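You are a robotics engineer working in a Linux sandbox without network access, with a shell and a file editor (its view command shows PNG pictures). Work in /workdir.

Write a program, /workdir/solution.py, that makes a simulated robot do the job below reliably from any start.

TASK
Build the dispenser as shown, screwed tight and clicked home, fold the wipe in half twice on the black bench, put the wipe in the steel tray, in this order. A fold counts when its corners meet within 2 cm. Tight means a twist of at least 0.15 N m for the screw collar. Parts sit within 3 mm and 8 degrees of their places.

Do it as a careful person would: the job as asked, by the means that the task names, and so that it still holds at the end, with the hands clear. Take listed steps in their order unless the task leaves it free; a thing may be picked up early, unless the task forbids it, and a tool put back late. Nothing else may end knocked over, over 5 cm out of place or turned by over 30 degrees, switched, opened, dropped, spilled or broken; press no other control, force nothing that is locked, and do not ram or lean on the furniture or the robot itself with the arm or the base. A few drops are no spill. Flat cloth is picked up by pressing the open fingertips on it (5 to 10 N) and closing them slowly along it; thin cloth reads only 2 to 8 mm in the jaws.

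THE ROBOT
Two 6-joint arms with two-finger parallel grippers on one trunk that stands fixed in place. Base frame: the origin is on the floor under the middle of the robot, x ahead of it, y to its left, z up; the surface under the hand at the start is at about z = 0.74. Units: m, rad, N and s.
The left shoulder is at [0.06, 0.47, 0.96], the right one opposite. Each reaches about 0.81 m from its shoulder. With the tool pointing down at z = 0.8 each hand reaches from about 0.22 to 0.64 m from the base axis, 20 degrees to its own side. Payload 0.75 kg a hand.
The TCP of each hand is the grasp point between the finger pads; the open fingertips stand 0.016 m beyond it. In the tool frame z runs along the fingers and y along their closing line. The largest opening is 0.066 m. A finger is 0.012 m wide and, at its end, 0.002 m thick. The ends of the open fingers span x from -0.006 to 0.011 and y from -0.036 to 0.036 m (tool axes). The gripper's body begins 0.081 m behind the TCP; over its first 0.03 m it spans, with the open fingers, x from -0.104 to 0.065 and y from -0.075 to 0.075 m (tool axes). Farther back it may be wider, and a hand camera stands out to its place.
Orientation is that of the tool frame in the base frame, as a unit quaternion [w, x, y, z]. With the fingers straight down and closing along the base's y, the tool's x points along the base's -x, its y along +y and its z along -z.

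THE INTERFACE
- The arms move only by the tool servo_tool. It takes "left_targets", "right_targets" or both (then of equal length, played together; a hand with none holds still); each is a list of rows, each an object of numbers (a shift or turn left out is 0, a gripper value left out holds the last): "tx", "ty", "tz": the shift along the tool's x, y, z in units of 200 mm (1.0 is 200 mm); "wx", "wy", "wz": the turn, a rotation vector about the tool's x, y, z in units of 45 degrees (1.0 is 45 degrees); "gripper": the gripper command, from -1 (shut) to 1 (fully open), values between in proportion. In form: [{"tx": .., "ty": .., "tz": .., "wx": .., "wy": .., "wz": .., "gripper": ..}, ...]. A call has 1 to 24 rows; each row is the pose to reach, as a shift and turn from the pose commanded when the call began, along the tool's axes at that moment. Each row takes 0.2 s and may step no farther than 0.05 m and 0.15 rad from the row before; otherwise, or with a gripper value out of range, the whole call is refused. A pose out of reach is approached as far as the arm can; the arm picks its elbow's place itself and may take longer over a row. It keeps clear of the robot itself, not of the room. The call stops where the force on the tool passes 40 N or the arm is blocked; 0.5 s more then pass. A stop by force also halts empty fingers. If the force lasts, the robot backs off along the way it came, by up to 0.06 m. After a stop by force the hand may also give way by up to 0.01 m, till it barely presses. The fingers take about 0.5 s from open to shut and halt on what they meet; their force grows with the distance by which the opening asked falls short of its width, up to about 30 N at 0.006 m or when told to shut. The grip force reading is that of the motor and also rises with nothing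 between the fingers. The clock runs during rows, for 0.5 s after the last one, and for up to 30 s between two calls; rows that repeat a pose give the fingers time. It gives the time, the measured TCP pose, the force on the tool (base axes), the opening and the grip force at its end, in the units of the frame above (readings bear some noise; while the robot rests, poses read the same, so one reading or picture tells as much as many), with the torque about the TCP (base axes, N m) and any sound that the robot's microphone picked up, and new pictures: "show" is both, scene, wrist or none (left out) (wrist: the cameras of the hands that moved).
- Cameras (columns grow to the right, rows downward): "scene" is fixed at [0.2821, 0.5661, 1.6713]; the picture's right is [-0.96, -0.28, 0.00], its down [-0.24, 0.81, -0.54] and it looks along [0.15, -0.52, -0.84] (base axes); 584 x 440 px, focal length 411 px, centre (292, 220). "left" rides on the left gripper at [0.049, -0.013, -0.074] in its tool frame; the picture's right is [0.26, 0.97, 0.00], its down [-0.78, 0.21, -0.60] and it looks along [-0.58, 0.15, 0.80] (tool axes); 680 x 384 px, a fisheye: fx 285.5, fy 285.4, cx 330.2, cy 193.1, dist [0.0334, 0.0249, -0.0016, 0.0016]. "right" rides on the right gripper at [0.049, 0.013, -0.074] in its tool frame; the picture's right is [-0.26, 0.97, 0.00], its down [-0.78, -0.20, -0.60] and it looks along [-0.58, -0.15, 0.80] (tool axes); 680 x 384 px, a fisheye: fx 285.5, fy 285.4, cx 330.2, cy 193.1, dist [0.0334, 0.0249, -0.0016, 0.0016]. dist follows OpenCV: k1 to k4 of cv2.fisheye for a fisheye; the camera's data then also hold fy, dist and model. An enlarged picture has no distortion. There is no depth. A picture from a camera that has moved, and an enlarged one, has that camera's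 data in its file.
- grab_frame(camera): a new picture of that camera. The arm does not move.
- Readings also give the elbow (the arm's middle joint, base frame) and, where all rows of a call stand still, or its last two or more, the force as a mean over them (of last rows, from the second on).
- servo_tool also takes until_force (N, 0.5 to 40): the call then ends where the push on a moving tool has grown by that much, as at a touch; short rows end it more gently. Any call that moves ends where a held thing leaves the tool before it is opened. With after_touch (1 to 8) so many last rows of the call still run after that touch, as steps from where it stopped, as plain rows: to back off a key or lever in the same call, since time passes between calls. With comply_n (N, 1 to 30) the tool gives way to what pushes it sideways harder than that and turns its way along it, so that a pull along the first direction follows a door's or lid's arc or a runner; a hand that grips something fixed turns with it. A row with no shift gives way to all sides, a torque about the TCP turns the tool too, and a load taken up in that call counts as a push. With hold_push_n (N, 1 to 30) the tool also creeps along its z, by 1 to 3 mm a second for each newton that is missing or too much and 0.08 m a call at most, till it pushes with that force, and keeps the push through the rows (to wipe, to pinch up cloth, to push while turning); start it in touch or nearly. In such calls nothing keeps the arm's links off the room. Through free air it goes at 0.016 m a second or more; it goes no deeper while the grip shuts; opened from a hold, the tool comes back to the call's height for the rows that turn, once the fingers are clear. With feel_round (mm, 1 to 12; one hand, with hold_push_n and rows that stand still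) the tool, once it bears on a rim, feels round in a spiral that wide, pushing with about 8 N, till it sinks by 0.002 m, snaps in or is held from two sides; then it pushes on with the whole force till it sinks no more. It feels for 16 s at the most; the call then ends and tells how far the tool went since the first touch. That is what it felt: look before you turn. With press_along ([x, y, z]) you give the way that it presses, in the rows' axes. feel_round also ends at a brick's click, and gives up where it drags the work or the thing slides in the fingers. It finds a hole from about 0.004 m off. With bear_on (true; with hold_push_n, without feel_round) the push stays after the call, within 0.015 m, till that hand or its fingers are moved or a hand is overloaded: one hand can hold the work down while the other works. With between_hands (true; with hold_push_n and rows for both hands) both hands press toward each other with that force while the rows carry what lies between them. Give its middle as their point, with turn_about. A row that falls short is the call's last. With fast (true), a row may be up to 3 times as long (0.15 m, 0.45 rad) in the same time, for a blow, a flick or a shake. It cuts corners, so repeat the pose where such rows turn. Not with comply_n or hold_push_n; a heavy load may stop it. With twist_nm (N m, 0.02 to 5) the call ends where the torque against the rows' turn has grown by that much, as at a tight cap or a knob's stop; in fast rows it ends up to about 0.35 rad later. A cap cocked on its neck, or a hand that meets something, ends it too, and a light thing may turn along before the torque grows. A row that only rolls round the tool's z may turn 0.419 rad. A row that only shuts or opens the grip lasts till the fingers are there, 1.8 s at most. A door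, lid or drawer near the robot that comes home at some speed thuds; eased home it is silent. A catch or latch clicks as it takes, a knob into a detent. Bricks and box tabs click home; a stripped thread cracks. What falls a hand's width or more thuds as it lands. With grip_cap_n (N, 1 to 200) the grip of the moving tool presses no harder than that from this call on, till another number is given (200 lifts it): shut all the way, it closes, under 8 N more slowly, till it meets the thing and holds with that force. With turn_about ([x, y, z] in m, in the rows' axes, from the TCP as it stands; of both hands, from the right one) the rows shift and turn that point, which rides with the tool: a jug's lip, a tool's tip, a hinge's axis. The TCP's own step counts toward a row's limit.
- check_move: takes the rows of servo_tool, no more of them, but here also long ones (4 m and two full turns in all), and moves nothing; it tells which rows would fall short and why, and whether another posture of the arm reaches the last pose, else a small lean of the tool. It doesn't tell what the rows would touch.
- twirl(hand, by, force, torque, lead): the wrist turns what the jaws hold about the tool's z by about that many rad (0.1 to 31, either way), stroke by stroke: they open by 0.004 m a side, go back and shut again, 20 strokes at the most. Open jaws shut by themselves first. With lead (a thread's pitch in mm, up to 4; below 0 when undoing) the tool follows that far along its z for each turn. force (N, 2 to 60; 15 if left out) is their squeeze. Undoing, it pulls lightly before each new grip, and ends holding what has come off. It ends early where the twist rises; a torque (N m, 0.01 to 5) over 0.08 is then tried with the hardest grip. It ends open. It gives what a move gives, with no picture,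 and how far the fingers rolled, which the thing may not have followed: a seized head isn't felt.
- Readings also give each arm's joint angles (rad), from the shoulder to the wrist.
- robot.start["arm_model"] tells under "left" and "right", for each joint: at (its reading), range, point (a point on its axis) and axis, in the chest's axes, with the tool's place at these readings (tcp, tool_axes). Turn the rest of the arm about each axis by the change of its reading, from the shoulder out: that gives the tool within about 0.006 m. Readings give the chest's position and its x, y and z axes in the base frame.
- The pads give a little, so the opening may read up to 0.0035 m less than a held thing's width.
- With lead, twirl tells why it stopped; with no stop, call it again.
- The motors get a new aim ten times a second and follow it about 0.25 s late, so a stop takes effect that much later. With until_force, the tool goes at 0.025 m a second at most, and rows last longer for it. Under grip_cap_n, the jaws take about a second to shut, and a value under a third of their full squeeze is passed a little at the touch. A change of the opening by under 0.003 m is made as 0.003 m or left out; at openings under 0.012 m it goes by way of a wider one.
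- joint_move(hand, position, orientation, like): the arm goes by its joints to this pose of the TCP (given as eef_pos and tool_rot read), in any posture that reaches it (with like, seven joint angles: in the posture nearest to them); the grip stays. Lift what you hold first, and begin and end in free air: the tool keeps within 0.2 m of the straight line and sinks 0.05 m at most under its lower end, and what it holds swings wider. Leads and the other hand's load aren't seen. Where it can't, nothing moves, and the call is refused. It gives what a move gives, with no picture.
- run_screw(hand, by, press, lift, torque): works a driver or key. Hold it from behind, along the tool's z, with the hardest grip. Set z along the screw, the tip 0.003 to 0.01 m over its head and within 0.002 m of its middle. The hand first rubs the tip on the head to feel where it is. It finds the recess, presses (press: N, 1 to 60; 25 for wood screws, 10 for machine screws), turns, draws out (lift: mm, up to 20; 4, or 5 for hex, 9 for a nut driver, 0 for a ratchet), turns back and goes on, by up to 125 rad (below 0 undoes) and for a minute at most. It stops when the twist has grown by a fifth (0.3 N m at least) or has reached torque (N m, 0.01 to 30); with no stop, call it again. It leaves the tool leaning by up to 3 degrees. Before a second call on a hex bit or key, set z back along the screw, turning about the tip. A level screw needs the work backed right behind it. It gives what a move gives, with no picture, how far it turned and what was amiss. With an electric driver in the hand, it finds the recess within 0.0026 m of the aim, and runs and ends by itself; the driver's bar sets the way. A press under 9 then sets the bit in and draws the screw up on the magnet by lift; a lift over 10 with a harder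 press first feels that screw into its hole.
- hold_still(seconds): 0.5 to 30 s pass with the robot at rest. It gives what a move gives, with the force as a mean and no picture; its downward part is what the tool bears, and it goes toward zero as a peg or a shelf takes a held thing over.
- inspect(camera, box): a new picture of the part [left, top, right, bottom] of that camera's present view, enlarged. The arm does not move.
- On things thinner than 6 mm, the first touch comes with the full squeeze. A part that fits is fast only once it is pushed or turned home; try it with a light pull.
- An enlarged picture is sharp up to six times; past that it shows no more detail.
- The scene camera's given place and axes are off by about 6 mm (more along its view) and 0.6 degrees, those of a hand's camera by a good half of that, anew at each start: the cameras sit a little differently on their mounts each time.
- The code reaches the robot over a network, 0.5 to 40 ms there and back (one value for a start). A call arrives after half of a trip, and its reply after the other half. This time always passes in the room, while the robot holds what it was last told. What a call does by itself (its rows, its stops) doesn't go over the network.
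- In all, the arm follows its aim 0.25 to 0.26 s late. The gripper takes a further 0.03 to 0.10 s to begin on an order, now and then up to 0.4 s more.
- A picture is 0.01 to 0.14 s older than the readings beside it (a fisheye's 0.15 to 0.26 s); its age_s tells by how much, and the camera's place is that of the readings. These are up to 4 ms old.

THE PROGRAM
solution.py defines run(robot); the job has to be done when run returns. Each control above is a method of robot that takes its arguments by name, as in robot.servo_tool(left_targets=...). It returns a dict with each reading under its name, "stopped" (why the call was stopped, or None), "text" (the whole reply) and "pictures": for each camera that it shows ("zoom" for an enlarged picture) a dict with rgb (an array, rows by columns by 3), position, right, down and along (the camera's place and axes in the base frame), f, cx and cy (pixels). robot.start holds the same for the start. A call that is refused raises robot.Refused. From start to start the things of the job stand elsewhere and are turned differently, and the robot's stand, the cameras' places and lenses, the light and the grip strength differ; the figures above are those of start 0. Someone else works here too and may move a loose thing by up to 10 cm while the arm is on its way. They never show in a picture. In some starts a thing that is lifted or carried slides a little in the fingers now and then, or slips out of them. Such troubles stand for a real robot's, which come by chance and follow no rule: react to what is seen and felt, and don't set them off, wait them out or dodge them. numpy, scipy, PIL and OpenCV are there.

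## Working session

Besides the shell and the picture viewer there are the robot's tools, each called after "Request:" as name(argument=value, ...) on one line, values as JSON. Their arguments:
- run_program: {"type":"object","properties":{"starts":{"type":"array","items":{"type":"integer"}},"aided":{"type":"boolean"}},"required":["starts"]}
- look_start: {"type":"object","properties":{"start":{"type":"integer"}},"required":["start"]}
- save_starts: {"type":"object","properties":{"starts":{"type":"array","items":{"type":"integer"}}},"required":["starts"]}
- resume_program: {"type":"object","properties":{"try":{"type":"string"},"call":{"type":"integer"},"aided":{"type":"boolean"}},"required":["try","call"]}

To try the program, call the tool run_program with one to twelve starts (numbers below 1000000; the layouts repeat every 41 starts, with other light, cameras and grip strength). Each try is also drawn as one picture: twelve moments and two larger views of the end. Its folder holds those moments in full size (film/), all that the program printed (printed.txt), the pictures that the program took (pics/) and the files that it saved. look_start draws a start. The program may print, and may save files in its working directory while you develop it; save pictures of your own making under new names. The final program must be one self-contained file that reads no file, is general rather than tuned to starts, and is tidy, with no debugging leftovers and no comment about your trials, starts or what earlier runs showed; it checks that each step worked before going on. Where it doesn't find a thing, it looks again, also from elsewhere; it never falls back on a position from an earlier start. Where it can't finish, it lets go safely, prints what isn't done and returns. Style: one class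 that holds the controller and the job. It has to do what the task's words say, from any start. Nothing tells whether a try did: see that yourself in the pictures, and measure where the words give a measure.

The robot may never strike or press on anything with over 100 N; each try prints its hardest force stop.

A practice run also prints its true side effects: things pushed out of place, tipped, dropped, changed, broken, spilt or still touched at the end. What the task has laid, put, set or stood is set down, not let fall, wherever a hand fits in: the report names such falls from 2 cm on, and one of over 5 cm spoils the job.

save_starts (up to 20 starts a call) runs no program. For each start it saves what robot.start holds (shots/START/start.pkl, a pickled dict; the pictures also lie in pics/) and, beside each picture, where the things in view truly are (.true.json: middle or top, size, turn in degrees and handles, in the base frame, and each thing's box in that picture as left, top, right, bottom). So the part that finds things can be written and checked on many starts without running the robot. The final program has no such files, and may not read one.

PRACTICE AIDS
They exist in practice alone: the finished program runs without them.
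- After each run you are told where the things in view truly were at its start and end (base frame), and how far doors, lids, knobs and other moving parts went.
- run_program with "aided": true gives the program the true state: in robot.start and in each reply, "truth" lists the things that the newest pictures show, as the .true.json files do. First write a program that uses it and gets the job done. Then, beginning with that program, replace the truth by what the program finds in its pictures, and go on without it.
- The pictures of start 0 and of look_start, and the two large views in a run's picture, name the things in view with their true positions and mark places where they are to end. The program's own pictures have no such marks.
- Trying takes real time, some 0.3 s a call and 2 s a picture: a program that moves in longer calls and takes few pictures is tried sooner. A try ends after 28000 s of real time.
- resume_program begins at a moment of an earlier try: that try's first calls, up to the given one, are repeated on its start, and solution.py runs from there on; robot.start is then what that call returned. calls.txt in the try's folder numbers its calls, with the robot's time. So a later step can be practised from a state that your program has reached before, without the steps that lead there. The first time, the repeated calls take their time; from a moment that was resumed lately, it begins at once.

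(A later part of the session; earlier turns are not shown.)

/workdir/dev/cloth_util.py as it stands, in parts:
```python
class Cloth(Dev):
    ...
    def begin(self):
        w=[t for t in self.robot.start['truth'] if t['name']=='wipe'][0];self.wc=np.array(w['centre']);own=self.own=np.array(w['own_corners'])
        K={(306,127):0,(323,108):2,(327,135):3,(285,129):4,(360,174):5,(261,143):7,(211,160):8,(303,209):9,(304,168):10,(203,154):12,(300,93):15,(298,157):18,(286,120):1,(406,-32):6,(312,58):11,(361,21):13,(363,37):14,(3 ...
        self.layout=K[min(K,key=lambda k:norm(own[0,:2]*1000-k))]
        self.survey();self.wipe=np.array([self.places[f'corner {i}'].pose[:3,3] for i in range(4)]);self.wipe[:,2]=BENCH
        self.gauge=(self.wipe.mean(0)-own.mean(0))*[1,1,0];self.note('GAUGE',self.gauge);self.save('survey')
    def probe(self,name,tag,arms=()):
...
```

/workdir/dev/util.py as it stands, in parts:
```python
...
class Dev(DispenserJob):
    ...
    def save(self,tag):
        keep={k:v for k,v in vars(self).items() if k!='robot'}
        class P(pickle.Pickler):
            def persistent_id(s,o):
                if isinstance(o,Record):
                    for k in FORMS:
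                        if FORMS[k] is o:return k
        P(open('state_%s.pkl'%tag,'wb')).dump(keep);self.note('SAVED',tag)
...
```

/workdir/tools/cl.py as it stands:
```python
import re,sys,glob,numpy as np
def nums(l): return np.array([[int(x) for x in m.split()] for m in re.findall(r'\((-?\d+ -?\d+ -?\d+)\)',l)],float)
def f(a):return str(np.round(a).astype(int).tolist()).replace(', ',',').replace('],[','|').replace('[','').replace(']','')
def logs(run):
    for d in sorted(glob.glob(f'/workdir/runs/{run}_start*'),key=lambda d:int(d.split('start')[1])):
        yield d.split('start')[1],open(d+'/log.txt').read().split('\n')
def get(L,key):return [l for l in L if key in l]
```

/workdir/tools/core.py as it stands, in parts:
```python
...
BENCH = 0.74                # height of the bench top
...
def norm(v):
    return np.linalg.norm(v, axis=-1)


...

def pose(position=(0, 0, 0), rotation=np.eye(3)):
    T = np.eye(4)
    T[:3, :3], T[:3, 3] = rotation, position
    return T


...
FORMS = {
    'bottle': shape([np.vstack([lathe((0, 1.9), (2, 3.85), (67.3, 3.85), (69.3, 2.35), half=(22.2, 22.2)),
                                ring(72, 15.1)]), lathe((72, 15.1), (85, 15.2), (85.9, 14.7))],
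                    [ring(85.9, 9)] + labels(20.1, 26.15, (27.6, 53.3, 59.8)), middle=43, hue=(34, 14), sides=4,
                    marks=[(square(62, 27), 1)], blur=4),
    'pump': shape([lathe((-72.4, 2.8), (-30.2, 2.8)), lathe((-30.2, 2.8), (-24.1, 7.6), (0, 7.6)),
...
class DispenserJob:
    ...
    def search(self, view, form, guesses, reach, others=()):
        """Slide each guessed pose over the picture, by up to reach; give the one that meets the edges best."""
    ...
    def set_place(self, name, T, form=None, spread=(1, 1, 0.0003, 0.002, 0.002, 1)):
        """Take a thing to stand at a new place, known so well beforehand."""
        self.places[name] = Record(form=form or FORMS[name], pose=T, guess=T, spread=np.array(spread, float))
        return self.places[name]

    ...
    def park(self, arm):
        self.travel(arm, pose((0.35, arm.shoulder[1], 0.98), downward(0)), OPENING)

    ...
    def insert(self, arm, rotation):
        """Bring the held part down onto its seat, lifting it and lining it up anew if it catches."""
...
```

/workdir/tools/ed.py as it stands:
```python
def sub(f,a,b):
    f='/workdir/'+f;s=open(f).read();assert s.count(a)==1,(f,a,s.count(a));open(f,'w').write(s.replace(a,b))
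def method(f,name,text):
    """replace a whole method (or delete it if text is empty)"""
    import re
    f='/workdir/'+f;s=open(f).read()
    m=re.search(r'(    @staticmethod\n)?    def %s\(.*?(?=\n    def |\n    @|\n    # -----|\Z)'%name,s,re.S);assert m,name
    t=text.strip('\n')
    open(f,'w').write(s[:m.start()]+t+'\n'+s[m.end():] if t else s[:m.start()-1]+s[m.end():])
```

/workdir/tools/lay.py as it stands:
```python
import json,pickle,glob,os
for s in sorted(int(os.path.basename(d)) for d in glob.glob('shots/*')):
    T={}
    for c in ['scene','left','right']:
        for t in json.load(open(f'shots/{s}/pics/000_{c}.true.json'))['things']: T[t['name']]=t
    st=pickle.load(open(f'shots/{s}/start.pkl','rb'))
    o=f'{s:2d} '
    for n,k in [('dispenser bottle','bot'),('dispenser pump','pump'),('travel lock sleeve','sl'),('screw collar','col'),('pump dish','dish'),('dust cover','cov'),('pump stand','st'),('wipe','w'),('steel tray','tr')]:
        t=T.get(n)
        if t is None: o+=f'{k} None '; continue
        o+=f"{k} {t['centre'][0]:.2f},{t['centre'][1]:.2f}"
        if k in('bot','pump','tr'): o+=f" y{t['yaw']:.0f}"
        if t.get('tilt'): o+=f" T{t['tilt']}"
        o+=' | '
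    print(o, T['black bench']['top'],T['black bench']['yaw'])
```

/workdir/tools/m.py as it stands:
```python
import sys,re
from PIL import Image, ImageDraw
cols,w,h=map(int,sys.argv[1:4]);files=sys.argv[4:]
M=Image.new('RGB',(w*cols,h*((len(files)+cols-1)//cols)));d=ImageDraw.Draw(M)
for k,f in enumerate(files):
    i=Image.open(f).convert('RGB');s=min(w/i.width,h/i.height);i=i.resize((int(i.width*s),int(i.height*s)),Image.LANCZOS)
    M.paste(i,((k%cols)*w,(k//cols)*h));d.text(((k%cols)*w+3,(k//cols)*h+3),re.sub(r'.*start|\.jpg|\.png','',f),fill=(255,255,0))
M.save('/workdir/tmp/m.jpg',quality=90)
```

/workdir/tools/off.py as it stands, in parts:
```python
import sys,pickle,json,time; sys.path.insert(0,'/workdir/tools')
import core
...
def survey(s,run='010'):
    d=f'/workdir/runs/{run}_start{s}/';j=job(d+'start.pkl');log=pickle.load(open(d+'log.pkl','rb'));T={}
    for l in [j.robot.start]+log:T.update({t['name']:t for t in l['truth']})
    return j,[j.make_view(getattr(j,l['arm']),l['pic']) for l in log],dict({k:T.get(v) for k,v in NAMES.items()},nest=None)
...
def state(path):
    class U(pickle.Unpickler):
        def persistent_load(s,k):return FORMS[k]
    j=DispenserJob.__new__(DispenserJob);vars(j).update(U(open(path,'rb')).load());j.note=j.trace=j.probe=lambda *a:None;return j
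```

View /workdir/start0/pics/000_scene.png

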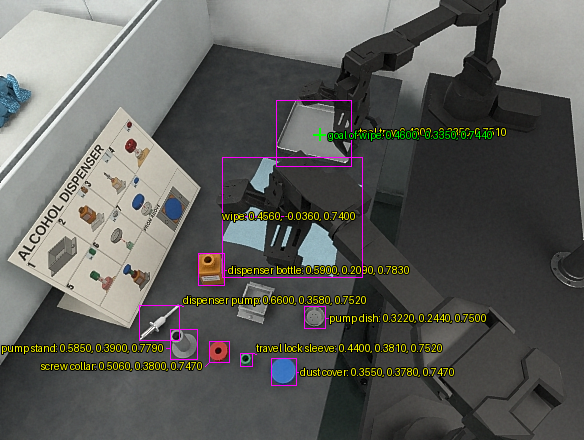

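```bash
cd /workdir; ls runs | tr '\n' ' '; echo; ls runs/020_start9 runs/021_start0; grep -v settle runs/020_start9/log.txt | cut -c1-260 | tail -60
```

```text
001_start0 003_start0 004_start0 004_start41 004_start82 005_start0 006_start11 006_start15 006_start8 007_start8 008_start0 009_start0 010_start1 010_start10 010_start11 010_start12 010_start13 010_start14 010_start16 010_start19 010_start2 010_start5 010_start6 010_start8 011_start10 011_start11 011_start12 011_start19 012_start43 012_start47 012_start51 012_start53 013_start1 013_start11 013_start13 013_start14 013_start16 013_start19 013_start43 013_start47 013_start5 013_start51 013_start53 013_start8 014_start13 014_start5 015_start5 016_start5 016_start51 017_start1 017_start13 017_start19 017_start47 017_start5 017_start51 018_start12 018_start18 018_start4 018_start7 018_start8 018_start9 019_start0 019_start12 019_start18 019_start3 019_start5 019_start9 020_start0 020_start18 020_start3 020_start5 020_start9 021_start0 021_start10 021_start12 021_start15 021_start18 021_start2 021_start3 021_start4 021_start5 021_start7 021_start8 021_start9 
runs/020_start9:
calls.txt
film
film.png
log.txt
pics
printed.txt
solution.py
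state_fold1.pkl
state_fold2.pkl
state_survey.pkl
t00.pkl
t00_wipe.jpg
t01.pkl
t01_corner.jpg
t02.pkl
t02_corner.jpg
t03_held.jpg
t04_held.jpg
t05_top.jpg
t06_drag.jpg
t07_crease.jpg
t08.pkl
t08_hover.jpg
t09_hover.jpg
t10_down.jpg
t11_laid.jpg
t12_laid.jpg
t13_FOLD.jpg
t14.pkl
t14_wipe.jpg
t15.pkl
t15_corner.jpg
t16.pkl
t16_corner.jpg
t17_held.jpg
t18_held.jpg
t19_top.jpg
t20_drag.jpg
t21_crease.jpg
t22.pkl
t22_hover.jpg
t23_hover.jpg
t24_down.jpg
t25_laid.jpg
t26_laid.jpg
t27_FOLD.jpg
t28.pkl
t28_wipe.jpg
t29.pkl
t29_corner.jpg
t30_held.jpg
t31_top.jpg
t32_path.jpg
t33_laid.jpg
t34_END.jpg

runs/021_start0:
calls.txt
film
film.png
log.txt
pics
printed.txt
solution.py
state_fold1.pkl
state_fold2.pkl
state_survey.pkl
t00.pkl
t00_wipe.jpg
t01.pkl
t01_corner.jpg
t02.pkl
t02_corner.jpg
t03_held.jpg
t04_held.jpg
t05_stop0.jpg
t06_stop1.jpg
t07_stop2.jpg
t08_stop3.jpg
t09_stop4.jpg
t10.pkl
t10_corner.jpg
t11.pkl
t11_corner.jpg
t12_down.jpg
t13_down.jpg
t14_down.jpg
t15_laid.jpg
t16_laid.jpg
t17.pkl
t17_wipe.jpg
t18_FOLD.jpg
t19.pkl
t19_corner.jpg
t20.pkl
t20_corner.jpg
t21_held.jpg
t22_held.jpg
t23_stop0.jpg
t24_stop1.jpg
t25_stop2.jpg
t26_stop3.jpg
t27.pkl
t27_corner.jpg
t28.pkl
t28_corner.jpg
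t29_down.jpg
t30_down.jpg
t31_down.jpg
t32_laid.jpg
t33_laid.jpg
t34.pkl
t34_wipe.jpg
t35_FOLD.jpg
t36.pkl
t36_corner.jpg
t37_held.jpg
t38_top.jpg
t39_laid.jpg
t40_END.jpg
93 180s WIPE hover ((456 217 52) (304 -8 48) (280 -8 1) (465 231 1)) 0.8070 0.5200 {} #9
93 180s SERVO ([-6.1  6.9] [-16.7   4.4])
94 182s TIPS ((465 207 5) (304 -3 7))
95 182s WIPE down ((463 219 4) (303 -3 1) (282 -5 1) (466 231 1)) 0.7610 0.5300 {} #10
99 187s WIPE laid ((456 224 1) (294 -4 2) (281 -9 1) (466 231 1)) 0.7580 0.5300 #11
100 187s WIPE laid ((456 224 1) (294 -4 2) (281 -9 1) (466 231 1)) 0.7580 0.5300 #12
102 196s   !! servo_tool stopped in row 21 (right hand): the force on the tool passed its limit at 44 N (the readings are from after the stop); the commanded pose is now the measured one
103 196s WIPE FOLD ((456 224 1) (294 -4 2) (281 -9 1) (466 231 1)) 0.7580 0.5300 {} #13
103 196s SAVED fold1
104 196s anchor [-0.  -0.2 -0.2 -1.9 -0.5  0.6]
113 209s CORNERS ((463 227 0) (283 -11 0) (399 -101 0) (579 163 0))
114 213s PLAN 1.9883 2.4515 ((331 48 0) (386 -88 0) (526 -30 0) (471 105 0))
114 213s stance left (305 -8 0) yaw 8 lean 0.3
117 225s corner (283 -11 0) (280 -7 0)
127 239s touch left [-2.1 -0.4  1.8] [-2.   0.   1.9] roll -0.0039 [ 4.5 -7.2 11. ]
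127 239s stance right (396 -79 0) yaw -81 lean -0.4
130 244s corner (399 -101 0) (398 -100 0)
134 249s touch right [0.6 0.4 4.4] [0.3 0.2 4.4] roll -0.0030 [-1.2  1.7  7.5]
134 249s TIPS ((300 -4 4) (395 -79 6))
135 252s   !! servo_tool stopped in row 9 (left hand): the held thing left the tool; the commanded pose is now the measured one
138 262s WIDTH 0.0027 0.0027 TIPS ((296 -2 3) (389 -81 6))
139 263s WIDTH 0.0023 0.0023 TIPS ((296 -1 38) (384 -82 43))
140 264s anchor [ 0.  -0.3  2.5  0.4 -2.4  1.2]
141 264s WIPE held ((449 215 1) (293 -6 38) (286 -6 42) (459 220 1)) 0.7960 0.4600 #17
142 265s anchor [ 0.1 -0.4  1.6  0.1 -1.3  1.2]
143 265s WIPE held ((449 215 1) (293 -6 38) (286 -6 42) (459 220 1)) 0.7970 0.4600 #18
143 265s less -0.0018
145 270s WIDTH 0.0023 0.0023 TIPS ((306 22 286) (348 -89 285))
146 270s WIPE top ((294 25 24) (303 19 285) (297 22 289) (297 20 14)) 1.0370 0.0800 {} #19
147 273s TIPS ((418 68 196) (457 -43 194))
148 273s WIPE drag ((328 46 7) (415 66 196) (410 69 200) (315 26 1)) 0.9460 0.2100 {} #20
149 275s TIPS ((478 93 117) (518 -18 114))
150 275s WIPE crease ((328 47 7) (475 91 117) (470 94 121) (322 24 5)) 0.8660 0.3400 {} #21
155 280s TIPS ((343 39 57) (384 -74 56))
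156 280s WIPE hover ((328 47 7) (340 37 56) (335 40 61) (322 24 5)) 0.8080 0.2600 {} #23
156 280s SERVO ([-10.1  -9.6] [-10.1  -9.6])
157 282s TIPS ((348 28 10) (390 -81 11))
158 282s WIPE down ((329 47 7) (345 27 9) (339 30 13) (323 23 3)) 0.7660 0.2600 {} #24
162 286s WIPE laid ((330 49 7) (335 18 4) (330 26 8) (323 22 1)) 0.7660 0.2600 #25
163 286s WIPE laid ((330 49 7) (335 18 4) (330 26 8) (323 22 1)) 0.7660 0.2600 #26
165 296s   !! servo_tool stopped in row 18 (right hand): the force on the tool passed its limit at 40 N (the readings are from after the stop); the commanded pose is now the measured one
166 296s WIPE FOLD ((330 49 7) (335 18 4) (330 26 8) (323 22 1)) 0.7660 0.2600 {} #27
166 296s SAVED fold2
167 296s anchor [-0.4  0.1 -0.1  0.  -0.  -0.4]
176 309s CORNERS ((462 92 0) (334 48 0) (388 -98 0) (510 -42 0))
176 309s stance right (353 38 0) yaw -25 lean 0.1
179 313s corner (334 48 0) (317 42 0)
189 327s touch right [0.6 1.7 5. ] [0.5 1.5 4.8] roll 0.0103 [-2.8 -5.2  6. ]
189 327s TIPS ((296 637 228) (337 34 5))
190 329s   !! servo_tool stopped in row 4 (right hand): the held thing left the tool; the commanded pose is now the measured one
192 338s WIDTH 0.0452 0.0030 TIPS ((296 637 228) (336 32 5))
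193 340s WIDTH 0.0452 0.0019 TIPS ((296 637 228) (335 30 38))
194 340s anchor [-0.2  0.1 -4.4 -3.4  9.8  2.3]
195 340s WIPE held ((330 35 38) (339 30 44) (334 33 49) (337 31 32)) 0.7990 0.2300 #30
198 350s WIDTH 0.0019 TIPS ((296 637 228) (534 -359 222))
199 350s WIPE top ((531 -353 226) (538 -361 231) (535 -357 236) (536 -359 219)) 0.9830 0.1200 {} #31
201 355s WIPE path ((403 -221 20) (408 -229 27) (405 -223 31) (407 -228 14)) 0.7830 0.2400 {} #32
204 358s WIPE laid ((398 -218 10) (396 -228 13) (396 -224 14) (391 -232 5)) 0.7700 0.2600 #33
205 361s   !! servo_tool stopped in row 16 (right hand): the force on the tool passed its limit at 50 N (the readings are from after the stop); the commanded pose is now the measured one
206 361s WIPE END ((398 -218 10) (396 -228 13) (396 -224 14) (391 -232 5)) 0.7700 0.2600 {} #34
```

```bash
cd /workdir; D=runs/020_start9; python tools/m.py 4 400 300 $D/t05_top.jpg $D/t07_crease.jpg $D/t13_FOLD.jpg $D/t17_held.jpg $D/t19_top.jpg $D/t21_crease.jpg $D/t24_down.jpg $D/t27_FOLD.jpg $D/t30_held.jpg $D/t31_top.jpg $D/t32_path.jpg $D/t34_END.jpg
```

```text
(no output)
```

View /workdir/tmp/m.jpg

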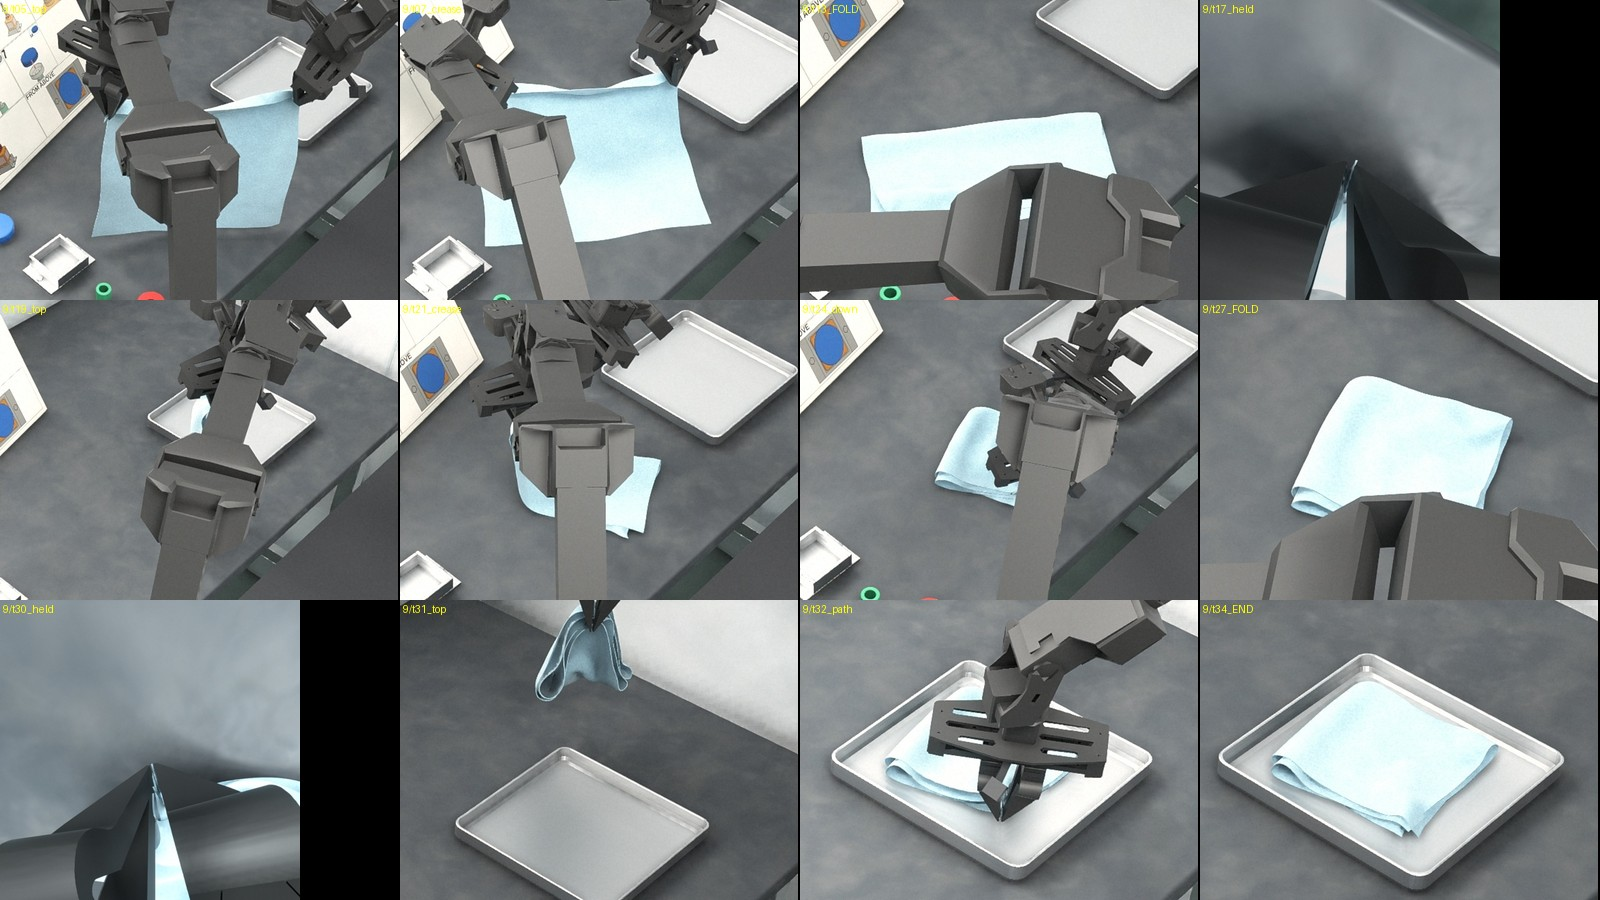

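```bash
cd /workdir; export OMP_NUM_THREADS=1 OPENBLAS_NUM_THREADS=1; cat tmp/d3.py; python tmp/d3.py 021 | cut -c1-230; python tools/lay.py | cut -c1-200; python -c "
import sys;sys.path.insert(0,'tools')
from off import *
j=state('runs/021_start0/state_survey.pkl');print(j.left.limits,j.left.lengths,j.left.crook,j.left.shoulder,j.right.shoulder)"
```

```text
import sys;sys.path.insert(0,'tools')
from cl import *
for s,L in logs(sys.argv[1]):
    P=nums(get(L,'PLAN')[0]);ex=P[3]-P[0];ex/=np.linalg.norm(ex);ey=P[0]-P[1];ey/=np.linalg.norm(ey);B=np.array([ex,ey,[0,0,1]]);o=P[:2].mean(0)
    c=lambda t:(nums(get(L,'WIPE '+t)[0])-o)@B.T
    z=np.argsort(c('stop0')[:,2]);lo=sorted(z[:2],key=lambda i:-c('stop2')[i,1]);hi=sorted(z[2:],key=lambda i:-c('stop2')[i,1])
    print(s,get(L,'VARIANT')[0].split()[3:],'W',get(L,'TIPS shut')[0].split()[-2:],get(L,'TIPS down')[0].split()[-2:],'low',*[f(c(t)[lo,0]) for t in('stop1','stop2','stop4')],'END low',f(c('FOLD')[lo,:2]),'up',f(c('FOLD')[hi]),'tips',f((nums(get(L,'TIPS down')[0])-o)@B.T))
0 ['1', '0', '0.0120'] W ['1.8', '2.5'] ['1.4', '1.4'] low -24,-47 41,25 43,25 END low 44,152|25,-149 up 28,147,1|13,-144,1 tips 54,131,16|43,-129,17
2 ['0.5000', '1', '0'] W ['1.6', '1.3'] ['1.6', '1.3'] low 33,-44 94,29 92,20 END low 92,188|20,-106 up -22,140,1|0,-124,1 tips 27,112,32|27,-114,28
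3 ['0', '0', '0.0120'] W ['1.8', '1.4'] ['1.8', '1.4'] low 22,-55 91,32 93,32 END low 95,180|27,-114 up -4,154,4|3,-138,1 tips 19,130,19|19,-132,17
4 ['1', '1', '0'] W ['3.5', '4.7'] ['1.5', '1.3'] low -14,-48 53,28 54,30 END low 54,153|30,-148 up 13,145,1|16,-143,1 tips 28,132,34|58,-128,33
5 ['0.5000', '0', '0.0120'] W ['1.9', '2.2'] ['1.9', '2.2'] low -21,-16 78,42 78,42 END low 78,153|42,-147 up 3,140,2|41,-153,1 tips 21,135,19|62,-133,19
7 ['0.5000', '1', '0.0120'] W ['1.5', '1.9'] ['1.5', '1.9'] low -21,-39 55,43 55,42 END low 55,138|42,-164 up 8,130,1|60,-154,15 tips 30,118,35|68,-130,34
8 ['1', '0', '0'] W ['0.0000', '1.5'] ['0.0000', '1.5'] low -34,100 69,103 66,104 END low 64,137|104,-22 up -9,124,10|57,122,1 tips 18,-129,20|21,132,21
9 ['1', '1', '0.0120'] W ['4.2', '1.9'] ['1.1', '1.9'] low -11,-39 60,53 63,53 END low 63,143|53,-160 up 10,145,9|-4,-133,1 tips 29,128,33|30,-125,34
10 ['0', '0', '0'] W ['1.9', '2.4'] ['1.7', '2.2'] low 3,-31 46,45 47,47 END low 46,136|47,-166 up 14,145,1|7,-139,1 tips 20,130,21|18,-130,16
12 ['0.5000', '0', '0'] W ['0.0000', '2.3'] ['0.0000', '2.3'] low -42,88 58,68 61,68 END low 62,135|66,-49 up 82,199,1|35,144,14 tips 18,-119,21|56,139,19
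15 ['0', '1', '0'] W ['1.5', '1.5'] ['1.5', '1.2'] low -3,-51 52,31 54,32 END low 54,159|32,-143 up 5,152,1|6,-143,2 tips 24,138,30|57,-132,32
18 ['0', '1', '0.0120'] W ['1.7', '1.7'] ['1.7', '1.7'] low -5,-39 45,19 46,21 END low 46,164|21,-138 up 54,163,1|2,-129,1 tips 70,147,33|47,-124,29
 0 bot 0.59,0.21 y-68 | pump 0.66,0.36 y157 T81 | sl 0.44,0.38 | col 0.51,0.38 | dish 0.32,0.24 | cov 0.35,0.38 | st 0.58,0.39 | w 0.46,-0.04 | tr 0.46,-0.34 y-90 |  [0.602, 0.0, 0.74] -90.0
 1 bot 0.46,0.36 y-137 | pump 0.51,0.12 y75 T81 | sl 0.38,0.37 | col 0.59,0.17 | dish 0.44,0.44 | cov 0.32,0.27 | st 0.58,0.39 | w 0.44,-0.04 | tr 0.46,-0.34 y-90 |  [0.602, 0.0, 0.74] -90.0
 2 bot 0.44,0.38 y32 | pump 0.58,0.51 y17 T81 | sl 0.43,0.30 | col 0.70,0.19 | dish 0.42,0.20 | cov 0.75,0.50 | st 0.64,0.39 | w 0.50,-0.03 | tr None  [0.652, 0.0, 0.74] -90.0
 3 bot 0.49,0.41 y-89 | pump 0.34,0.50 y-64 T81 | sl 0.34,0.18 | col 0.37,0.24 | dish 0.35,0.36 | cov 0.57,0.19 | st 0.58,0.39 | w 0.49,-0.02 | tr 0.46,-0.34 y-90 |  [0.602, 0.0, 0.74] -90.0
 4 bot 0.49,0.53 y21 | pump 0.38,0.30 y-46 T81 | sl 0.38,0.53 | col 0.57,0.28 | dish 0.30,0.18 | cov 0.44,0.42 | st 0.54,0.39 | w 0.45,-0.02 | tr 0.41,-0.34 y-90 |  [0.552, 0.0, 0.74] -90.0
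 5 bot 0.33,0.37 y-122 | pump 0.41,0.23 y114 T81 | sl 0.51,0.43 | col 0.55,0.35 | dish 0.59,0.23 | cov 0.53,0.53 | st 0.58,0.44 | w 0.51,0.01 | tr 0.46,-0.28 y-90 |  [0.602, 0.05, 0.74] -90.0
 6 bot 0.42,0.24 y115 | pump 0.49,0.15 y-109 T84 | sl 0.51,0.01 | col 0.53,0.30 | dish 0.37,0.34 | cov 0.56,0.17 | st 0.64,0.24 | w 0.56,-0.19 | tr None  [0.652, -0.15, 0.74] -90.0
 7 bot 0.40,0.34 y103 | pump 0.37,0.18 y-102 T81 | sl 0.32,0.35 | col 0.31,0.42 | dish 0.55,0.18 | cov 0.55,0.26 | st 0.58,0.39 | w 0.43,-0.01 | tr 0.46,-0.34 y-90 |  [0.602, 0.0, 0.74] -90.0
 8 bot 0.32,0.52 y151 | pump 0.60,0.22 y102 T81 | sl 0.60,0.17 | col 0.31,0.22 | dish 0.62,0.35 | cov 0.41,0.45 | st 0.54,0.44 | w 0.39,0.02 | tr 0.41,-0.28 y-90 |  [0.552, 0.05, 0.74] -90.0
 9 bot 0.40,0.44 y77 | pump 0.65,0.47 y177 T81 | sl 0.37,0.29 | col 0.31,0.26 | dish 0.51,0.48 | cov 0.59,0.32 | st 0.58,0.44 | w 0.45,0.04 | tr 0.46,-0.28 y-90 |  [0.602, 0.05, 0.74] -90.0
10 bot 0.30,0.48 y58 | pump 0.44,0.23 y129 T81 | sl 0.69,0.43 | col 0.25,0.22 | dish 0.34,0.22 | cov 0.29,0.32 | st 0.54,0.44 | w 0.46,0.01 | tr 0.41,-0.28 y-90 |  [0.552, 0.05, 0.74] -90.0
11 bot 0.41,0.27 y89 | pump 0.56,0.36 y-143 T81 | sl 0.42,0.40 | col 0.26,0.33 | dish 0.33,0.08 | cov 0.33,0.22 | st 0.54,0.29 | w 0.47,-0.10 | tr 0.41,-0.43 y-90 |  [0.552, -0.1, 0.74] -90.0
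12 bot 0.49,0.25 y-178 | pump 0.30,0.32 y6 T81 | sl 0.71,0.49 | col 0.39,0.55 | dish 0.48,0.53 | cov 0.36,0.46 | st 0.54,0.44 | w 0.38,0.01 | tr 0.41,-0.28 y-90 |  [0.552, 0.05, 0.74] -90.0
13 bot 0.57,0.31 y61 | pump 0.66,0.10 y50 T81 | sl 0.42,0.39 | col 0.66,0.39 | dish 0.45,0.09 | cov 0.43,0.18 | st None w 0.53,-0.13 | tr None  [0.702, -0.1, 0.74] -90.0
14 bot 0.31,0.15 y109 | pump 0.59,0.10 y-45 T81 | sl 0.46,0.38 | col 0.58,0.16 | dish 0.40,0.11 | cov 0.63,0.42 | st None w 0.51,-0.13 | tr 0.46,-0.43 y-90 |  [0.602, -0.1, 0.74] -90.0
15 bot 0.58,0.50 y72 | pump 0.36,0.17 y-93 T81 | sl 0.40,0.31 | col 0.31,0.35 | dish 0.58,0.19 | cov 0.69,0.39 | st 0.58,0.39 | w 0.47,-0.05 | tr 0.46,-0.34 y-90 |  [0.602, 0.0, 0.74] -90.0
16 bot 0.69,0.47 y1 | pump 0.35,0.53 y19 T81 | sl 0.60,0.20 | col 0.38,0.35 | dish 0.31,0.21 | cov 0.67,0.10 | st 0.58,0.39 | w 0.48,-0.03 | tr 0.46,-0.34 y-90 |  [0.602, 0.0, 0.74] -90.0
17 bot 0.37,0.39 y78 | pump 0.51,0.17 y-178 T81 | sl 0.49,0.43 | col 0.51,0.30 | dish 0.37,0.30 | cov 0.66,0.19 | st 0.58,0.34 | w 0.47,-0.10 | tr None  [0.602, -0.05, 0.74] -90.0
18 bot 0.32,0.26 y-172 | pump 0.42,0.47 y-24 T81 | sl 0.47,0.36 | col 0.56,0.26 | dish 0.32,0.40 | cov 0.55,0.35 | st 0.54,0.44 | w 0.46,0.00 | tr 0.41,-0.28 y-90 |  [0.552, 0.05, 0.74] -90.0
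19 bot 0.36,0.34 y-123 | pump 0.55,0.40 y-162 T81 | sl 0.66,0.16 | col 0.47,0.38 | dish 0.46,0.26 | cov 0.65,0.24 | st 0.64,0.39 | w 0.53,-0.06 | tr None  [0.652, 0.0, 0.74] -90.0
[[-3.0543  3.0543]
 [-1.8151  1.2217]
 [ 0.0349  3.1067]
 [-3.0543  3.0543]
 [-1.8326  2.1991]
 [-3.0543  3.0543]] [0.3059 0.3    0.1998] 0.19605805503290913 [0.0602 0.47   0.9599] [ 0.0602 -0.47    0.9599]
```

```bash
cd /workdir; sed -n 1,95p src/30_vision.py
```

```text
    # ------------------------------------------------------------------ cameras

    def make_view(self, arm, picture):
        """A hand camera's picture with the readings that belong to it."""
        q = self.backward(arm, self.given_pose(picture) @ inverse(arm.mount))
        return Record(arm=arm, q=q, width=arm.width, rgb=picture['rgb'] * arm.balance, dist=picture.get('dist'),
                      focal=np.array([picture['f'], picture.get('fy', picture['f'])]),
                      centre=np.array([picture['cx'], picture['cy']]) - 0.5, pose=self.camera(arm, q))

    def look(self, arm, points=None):
        """A picture from the resting hand, enlarged round these points if any are given."""
        if not arm.rested:
            self.call('hold_still', seconds=0.5)
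            arm.rested = True
        if points is None:
            return self.make_view(arm, self.robot.grab_frame(camera=arm.name)['pictures'][arm.name])
        whole = self.imagine(arm, self.tool(arm))
        limit = np.array(whole.rgb.shape[1::-1])
        pixels = np.clip(self.project(whole, points), 0, limit)
        half = np.clip(np.ptp(pixels, axis=0).max() / 2 + 18, 56, limit[1] / 2)
        middle = np.clip((pixels.min(0) + pixels.max(0)) / 2, half, limit - half)
        reply = self.robot.inspect(camera=arm.name, box=np.r_[middle - half, middle + half].round().tolist())
        return self.make_view(arm, reply['pictures']['zoom'])

    def imagine(self, arm, T):
        """The geometry of the view that the hand would have at this pose."""
        q = self.joints(arm, T)
        return Record(**{**vars(arm.lens), 'q': q, 'width': arm.width, 'pose': self.camera(arm, q)})

    @staticmethod
    def white_balance(rgb):
        """Gains that take the colour cast out of a picture of mostly grey things."""
        pixels = rgb[(rgb.min(2) > 35) & (rgb.max(2) < 160)].astype(np.float32)
        return 1 / np.median(pixels / pixels.mean(1, keepdims=True), axis=0)

    def camera(self, arm, q=None, errors=None):
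        """Where the hand's camera truly is."""
        errors = arm.errors if errors is None else errors
        return self.tool(arm, q, errors) @ turned(shifted(arm.mount, errors[9:12]), errors[12:15])

    @staticmethod
    def project(view, points):
        p = apply(inverse(view.pose), points)
        if view.dist is None:
            return p[..., :2] / np.maximum(p[..., 2:], 1e-6) * view.focal + view.centre
        angle = np.arctan2(norm(p[..., :2]), p[..., 2])
        bent = angle * np.polyval([*view.dist[::-1], 1.0], angle ** 2)
        return unit(p[..., :2]) * bent[..., None] * view.focal + view.centre

    @staticmethod
    def rays(view, pixels):
        """Directions (base axes) in which these pixels look."""
        p = (np.asarray(pixels, float) - view.centre) / view.focal
        if view.dist is None:
            angle = np.arctan(norm(p))
        else:
            table = np.linspace(0, 1.5, 600)
            angle = np.interp(norm(p), table * np.polyval([*view.dist[::-1], 1.0], table ** 2), table)
        local = np.concatenate([unit(p) * np.sin(angle)[..., None], np.cos(angle)[..., None]], axis=-1)
        return local @ view.pose[:3, :3].T

    def on_plane(self, view, pixels, height):
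        rays, eye = self.rays(view, pixels), view.pose[:3, 3]
        return eye + rays * ((height - eye[2]) / np.minimum(rays[..., 2:], -0.02))

    def in_sight(self, view, points, margin=3):
        """Which points lie in the picture and not behind the hand's own fingers."""
        pixels = self.project(view, points)
        rows, columns = view.rgb.shape[:2]
        seen = np.all((pixels > margin) & (pixels < np.array([columns, rows]) - 1 - margin), axis=-1)
        seen &= unit(points - view.pose[:3, 3]) @ view.pose[:3, 2] > np.cos(1.08)
        to_tool = inverse(self.tool(view.arm, view.q))
        local, eye = apply(to_tool, points), apply(to_tool, view.pose[:3, 3])
        for side in (1, -1):
            for planes in FINGER_FACES:
                mirror, gap = np.array([1, side, 1]), Y * view.width / 2
                seen &= ~pierces(planes, local * mirror - gap, eye * mirror - gap, skin=-0.001)
        return seen

    @staticmethod
    def tint(rgb, hue):
        """How strongly (0 to 1) pixels have a hue, given as (degrees, tolerance)."""
        hsv = cv2.cvtColor(np.asarray(rgb, np.float32), cv2.COLOR_RGB2HSV)
        near = np.clip(2 - np.abs(wrap(hsv[..., 0] - hue[0], 360)) / hue[1] * 1.5, 0, 1)
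        return near * hsv[..., 1] * hsv[..., 2] / (hsv[..., 2] + 15)

    # ------------------------------------------------------------------ fitting shapes to pictures

    def edges(self, view, form, T, others=(), count=130):
        """Visible edge points of a shape, their tangents (both in its frame), and which of them outline it."""
        eye = apply(inverse(T), view.pose[:3, 3])
        axes = turn(swing(Z, unit(form.middle - eye)))
        spacing = 2 * np.pi * form.size / count
        pieces = []
```

```bash
cd /workdir; cat > tmp/d4.py <<'E'
import sys;sys.path.insert(0,'tools')
from cl import *
for s,L in logs(sys.argv[1]):
    st=get(L,' stance ');T=get(L,'TIPS held');W=get(L,'WIPE held');out=[]
    for k in range(min(2,len(T))):
        tips=nums(T[k]);w=nums(W[min(2*k,len(W)-1)])
        for a in range(2):
            yaw=np.radians(float(re.search(r'yaw (\S+)',st[2*k+a]).group(1)));o=np.array([np.cos(yaw),np.sin(yaw),0]);cam='in'
            if o@(tips[a]-w.mean(0))<0:o=-o;cam='out'
            B=np.array([o,np.cross([0,0,1],o),[0,0,1]]);d=(w-tips[a])@B.T
            out.append(cam+' '+f(d[np.linalg.norm(d,axis=1)<70])+' w'+T[k].split()[-2+a])
    print(s,get(L,'VARIANT')[0].split()[-1],'  '.join(out))
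E
python tmp/d4.py 021; python tools/m.py 4 400 300 runs/021_start{0,3,5,9,18,7}/t0[34]_held.jpg
```

```text
0 0.0120 out 14,-1,4 w1.4  out 16,-2,-3 w1.4  out 24,-3,-6|5,-2,-6 w1.8  in  w0.0000
2 0 out 54,7,3 w1.6  out 6,1,1 w1.3
3 0.0120 out 21,2,11 w1.8  out 3,0,2 w1.4  out 18,0,4 w1.8  in -1,34,-32 w6.5
4 0 out 15,0,-1 w1.8  out 6,0,1 w1.3  in  w1.8  out 14,0,5|-14,-47,-35 w1.5
5 0.0120 out 5,-1,2 w1.9  out 12,-2,-1 w2.2  in  w2.3  out 21,-1,7 w2.3
7 0.0120 out 12,0,3 w1.5  out 21,-7,8 w1.9  out 22,2,0|3,-31,-35 w2.3  in  w1.5
8 0 out 5,-25,-27 w0.0000  out 17,-12,20 w1.5
9 0.0120 out 9,2,14 w1.5  out 16,0,-5 w1.9  in  w8.4  out 16,1,4|-12,-38,-37 w1.9
10 0 out 14,-1,-2 w1.9  out 12,-1,-4 w2.2  in  w1.4  out 19,-2,5|-11,-32,-25 w1.7
12 0 out 0,-36,-27 w0.0000  out 9,-1,12 w2.3
15 0 out 16,-1,7 w1.5  out 4,0,0 w1.5  out 22,-2,4|16,-53,-37 w2.8  in  w0.0000
18 0.0120 out 11,-2,-1 w1.7  out 6,1,-2 w1.7  in  w1.7  out 13,0,1|4,0,-6 w1.7
```

View /workdir/tmp/m.jpg

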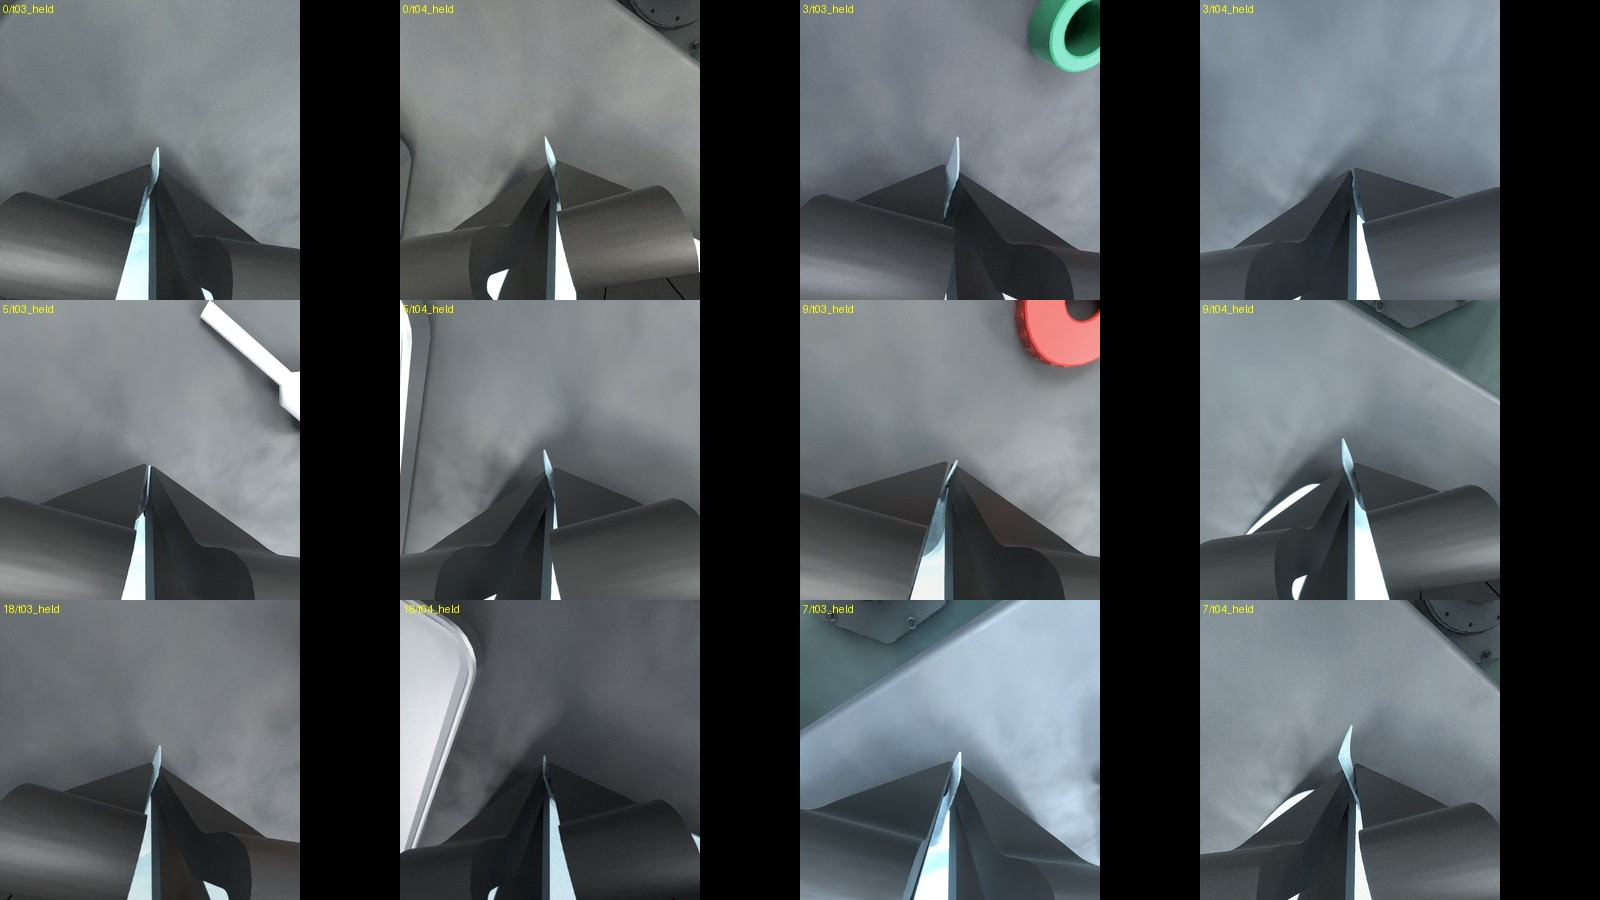

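```bash
cd /workdir; export OMP_NUM_THREADS=1 OPENBLAS_NUM_THREADS=1
cat > tools/cache.py <<'E'
import sys,glob,re;sys.path.insert(0,'/workdir/tools')
from off import *
import base64,zlib
C={}
for f in sorted(glob.glob('/workdir/runs/*/state_survey.pkl')):
    s=int(re.search(r'start(\d+)',f).group(1));j=state(f)
    if 'corner 0' not in j.places or 'tray' not in j.places:print('skip',f);continue
    C[tuple(np.round(j.scene0['position'],3).tolist())]=dict(start=s,arms=[[x.round(5).tolist() for x in(a.errors,a.sag,a.play)] for a in j.arms],places={k:p.pose.round(5).tolist() for k,p in j.places.items()})
print(sorted(c['start'] for c in C.values()))
open('/workdir/dev/cache.py','w').write('CACHE='+repr(C)+'\n')
E
python tools/cache.py; ls -la dev/cache.py
python - <<'E'
import sys;sys.path.insert(0,'/workdir/tools')
from ed import *
s=open('/workdir/dev/cloth_util.py').read()
a=s.index("        K={(306");b=s.index("        self.gauge=")
s=s[:a]+'''        c=CACHE.get(tuple(np.round(self.scene0['position'],3).tolist()))
        if c:
            self.layout=c['start']
            for arm,v in zip(self.arms,c['arms']):arm.errors,arm.sag,arm.play=map(np.array,v);arm.unsure=True
            for k,T in c['places'].items():self.set_place(k,np.array(T),FORMS[k.split()[0]])
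            self.park(self.right);self.park(self.left)
        else:self.layout=-1;self.survey();self.save('survey')
        self.wipe=np.array([self.places[f'corner {i}'].pose[:3,3] for i in range(4)]);self.wipe[:,2]=BENCH
'''+s[b:].replace(";self.save('survey')","",1)
open('/workdir/dev/cloth_util.py','w').write(s)
E
grep -h -B3 -A1 "joint 2" runs/021_start*/log.txt | cut -c1-330 | head -30; grep -n "azimuth(" src/[0-6]*.py | cut -c1-170
```

```text
[0, 1, 2, 3, 4, 5, 7, 8, 9, 10, 11, 12, 13, 14, 15, 16, 18, 19, 43, 47, 51, 53]
-rw-r--r-- 1 agent agent 54975 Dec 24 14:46 dev/cache.py
118 213s settle [ 0.1 -0.4] 0.7492
120 216s touch left [ 1.2 -1.4  3.3] [ 1.1 -1.1  3.2] roll -0.0006 [ 2.6 -1.8  8.1]
123 222s stance right [0.511 0.075 0.74 ] yaw 42.0216 lean (0.5200 0.4700) seen [15.3  7.2]
124 223s   !! servo_tool right hand out of reach, approached as far as the arm can: row 3 (row 3: joint 2 at its end (1 is at the shoulder); short by 0.006 m and 0.0 rad)
124 223s settle [8.6 8. ] -2.4654
125 224s   !! servo_tool right hand out of reach, approached as far as the arm can: row 1 (row 1: joint 2 at its end (1 is at the shoulder); short by 0.006 m and 0.0 rad)
125 224s settle [7.5 7.1] -1.7187
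126 224s   !! servo_tool right hand out of reach, approached as far as the arm can: row 1 (row 1: joint 2 at its end (1 is at the shoulder); short by 0.006 m and 0.0 rad)
126 224s settle [6.6 7.2] -2.5547
127 225s   !! servo_tool right hand out of reach, approached as far as the arm can: row 1 (row 1: joint 2 at its end (1 is at the shoulder); short by 0.005 m and 0.0 rad)
127 225s settle [4.6 8.7] 0.2792
128 226s   !! servo_tool right hand out of reach, approached as far as the arm can: row 1 (row 1: joint 2 at its end (1 is at the shoulder); short by 0.005 m and 0.0 rad)
128 226s settle [4.4 8.5] -0.0487
129 227s   !! servo_tool right hand out of reach, approached as far as the arm can: row 1 (row 1: joint 2 at its end (1 is at the shoulder); short by 0.005 m and 0.0 rad)
129 227s settle [3.8 7.7] -0.4050
130 227s   !! servo_tool right hand out of reach, approached as far as the arm can: row 1 (row 1: joint 2 at its end (1 is at the shoulder); short by 0.005 m and 0.0 rad)
130 227s settle [3.5 8. ] 1.7346
131 228s   !! servo_tool right hand out of reach, approached as far as the arm can: row 1 (row 1: joint 2 at its end (1 is at the shoulder); short by 0.005 m and 0.0 rad)
132 229s   !! servo_tool right hand out of reach, approached as far as the arm can: row 1 (row 1: joint 2 at its end (1 is at the shoulder); short by 0.004 m and 0.0 rad)
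133 230s touch right [-4.6 -7.5  9.5] [ -7.1 -10.8   3.5] roll -0.0052 [3.6 1.7 6.8]
--
117 216s settle [-0.6  1.2] 0.2095
119 219s touch left [ 0.8 -0.6  1.2] [ 0.8 -0.5  1.1] roll 0.0014 [ 1.9 -0.5  5.6]
122 225s stance right [0.447 0.111 0.74 ] yaw 56.6991 lean (0.3800 0.5900) seen [31.6 21.4]
123 226s   !! servo_tool right hand out of reach, approached as far as the arm can: row 4 (row 4: joint 2 at its end (1 is at the shoulder); short by 0.006 m and 0.0 rad)
123 226s settle [19.4 12.8] -3.8578
124 227s   !! servo_tool right hand out of reach, approached as far as the arm can: row 1 (row 1: joint 2 at its end (1 is at the shoulder); short by 0.007 m and 0.0 rad)
124 227s settle [18.8 12.2] -3.3753
125 227s   !! servo_tool right hand out of reach, approached as far as the arm can: row 1 (row 1: joint 2 at its end (1 is at the shoulder); short by 0.007 m and 0.0 rad)
125 227s settle [17.5 11.5] -5.0011
src/00_head.py:48:def azimuth(v):
src/20_arm.py:47:        W = (turn(Z * azimuth(wrist)) @ turn(Y * b)).T @ T[:3, :3]
src/20_arm.py:48:        return np.array([azimuth(wrist), a - arm.crook, b - a + arm.crook, np.arctan2(W[1, 2], W[0, 2]),
src/20_arm.py:189:        return heading(azimuth(lever)) * lever[2] / norm(lever[:2]) - Z
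src/40_survey.py:135:                for hit in self.candidates(place.form, [view], guess[:3, 3], 0.05, azimuth(guess[:, 0]) + np.arange(-2, 3) * 0.12):
src/50_plan.py:82:        level = azimuth(source[2, :3]) if abs(source[2, 2]) < 0.98 else azimuth(source[:3, :3].T @ (source[:3, 3] - arm.shoulder))
src/60_build.py:103:            views = self.tour(arm, [(*spot + 0.05 * side * heading(azimuth(way) + np.pi / 2)[:2], 0.9,
src/60_build.py:104:                                     azimuth(way) + 0.8 * side, lean, azimuth(way)) for side in (-1, 0, 1)])
src/60_build.py:197:        yaw = azimuth(part[:, 2 if held.name == 'pump' else 0])
src/60_build.py:235:        turns = azimuth(nest[:, 0]) + np.linspace(0, 2 * np.pi, 4 if name == 'bottle' else 24, endpoint=False)
src/60_build.py:266:            part = turn(Z * wrap(yaw - azimuth(part[:, 0]), np.pi / 2)) @ part
src/60_build.py:273:        yaw = azimuth(place.pose[:, 0]) if name == 'bottle' else None
src/60_build.py:374:        self.set_place(name, pose([*part[:2, 3], height], turn(Z * azimuth(part[:, 0]))), spread=(1, 1, 0.004, 0.05, 0.05, 1))
src/60_build.py:385:        self.set_place('stem' if name == 'pump' else name, pose([*part[:2, 3], height], turn(Z * azimuth(part[:, 0]))),
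src/60_build.py:392:        return downward(azimuth(way) - np.clip(arm.q[5], -2.3, 2.3), np.clip((norm(way) - 0.42) * 2.4, -0.3, 0.6), azimuth(way))
src/60_build.py:397:        first, best = azimuth(centre - arm.shoulder) + 2.7, (0.0, None)
```

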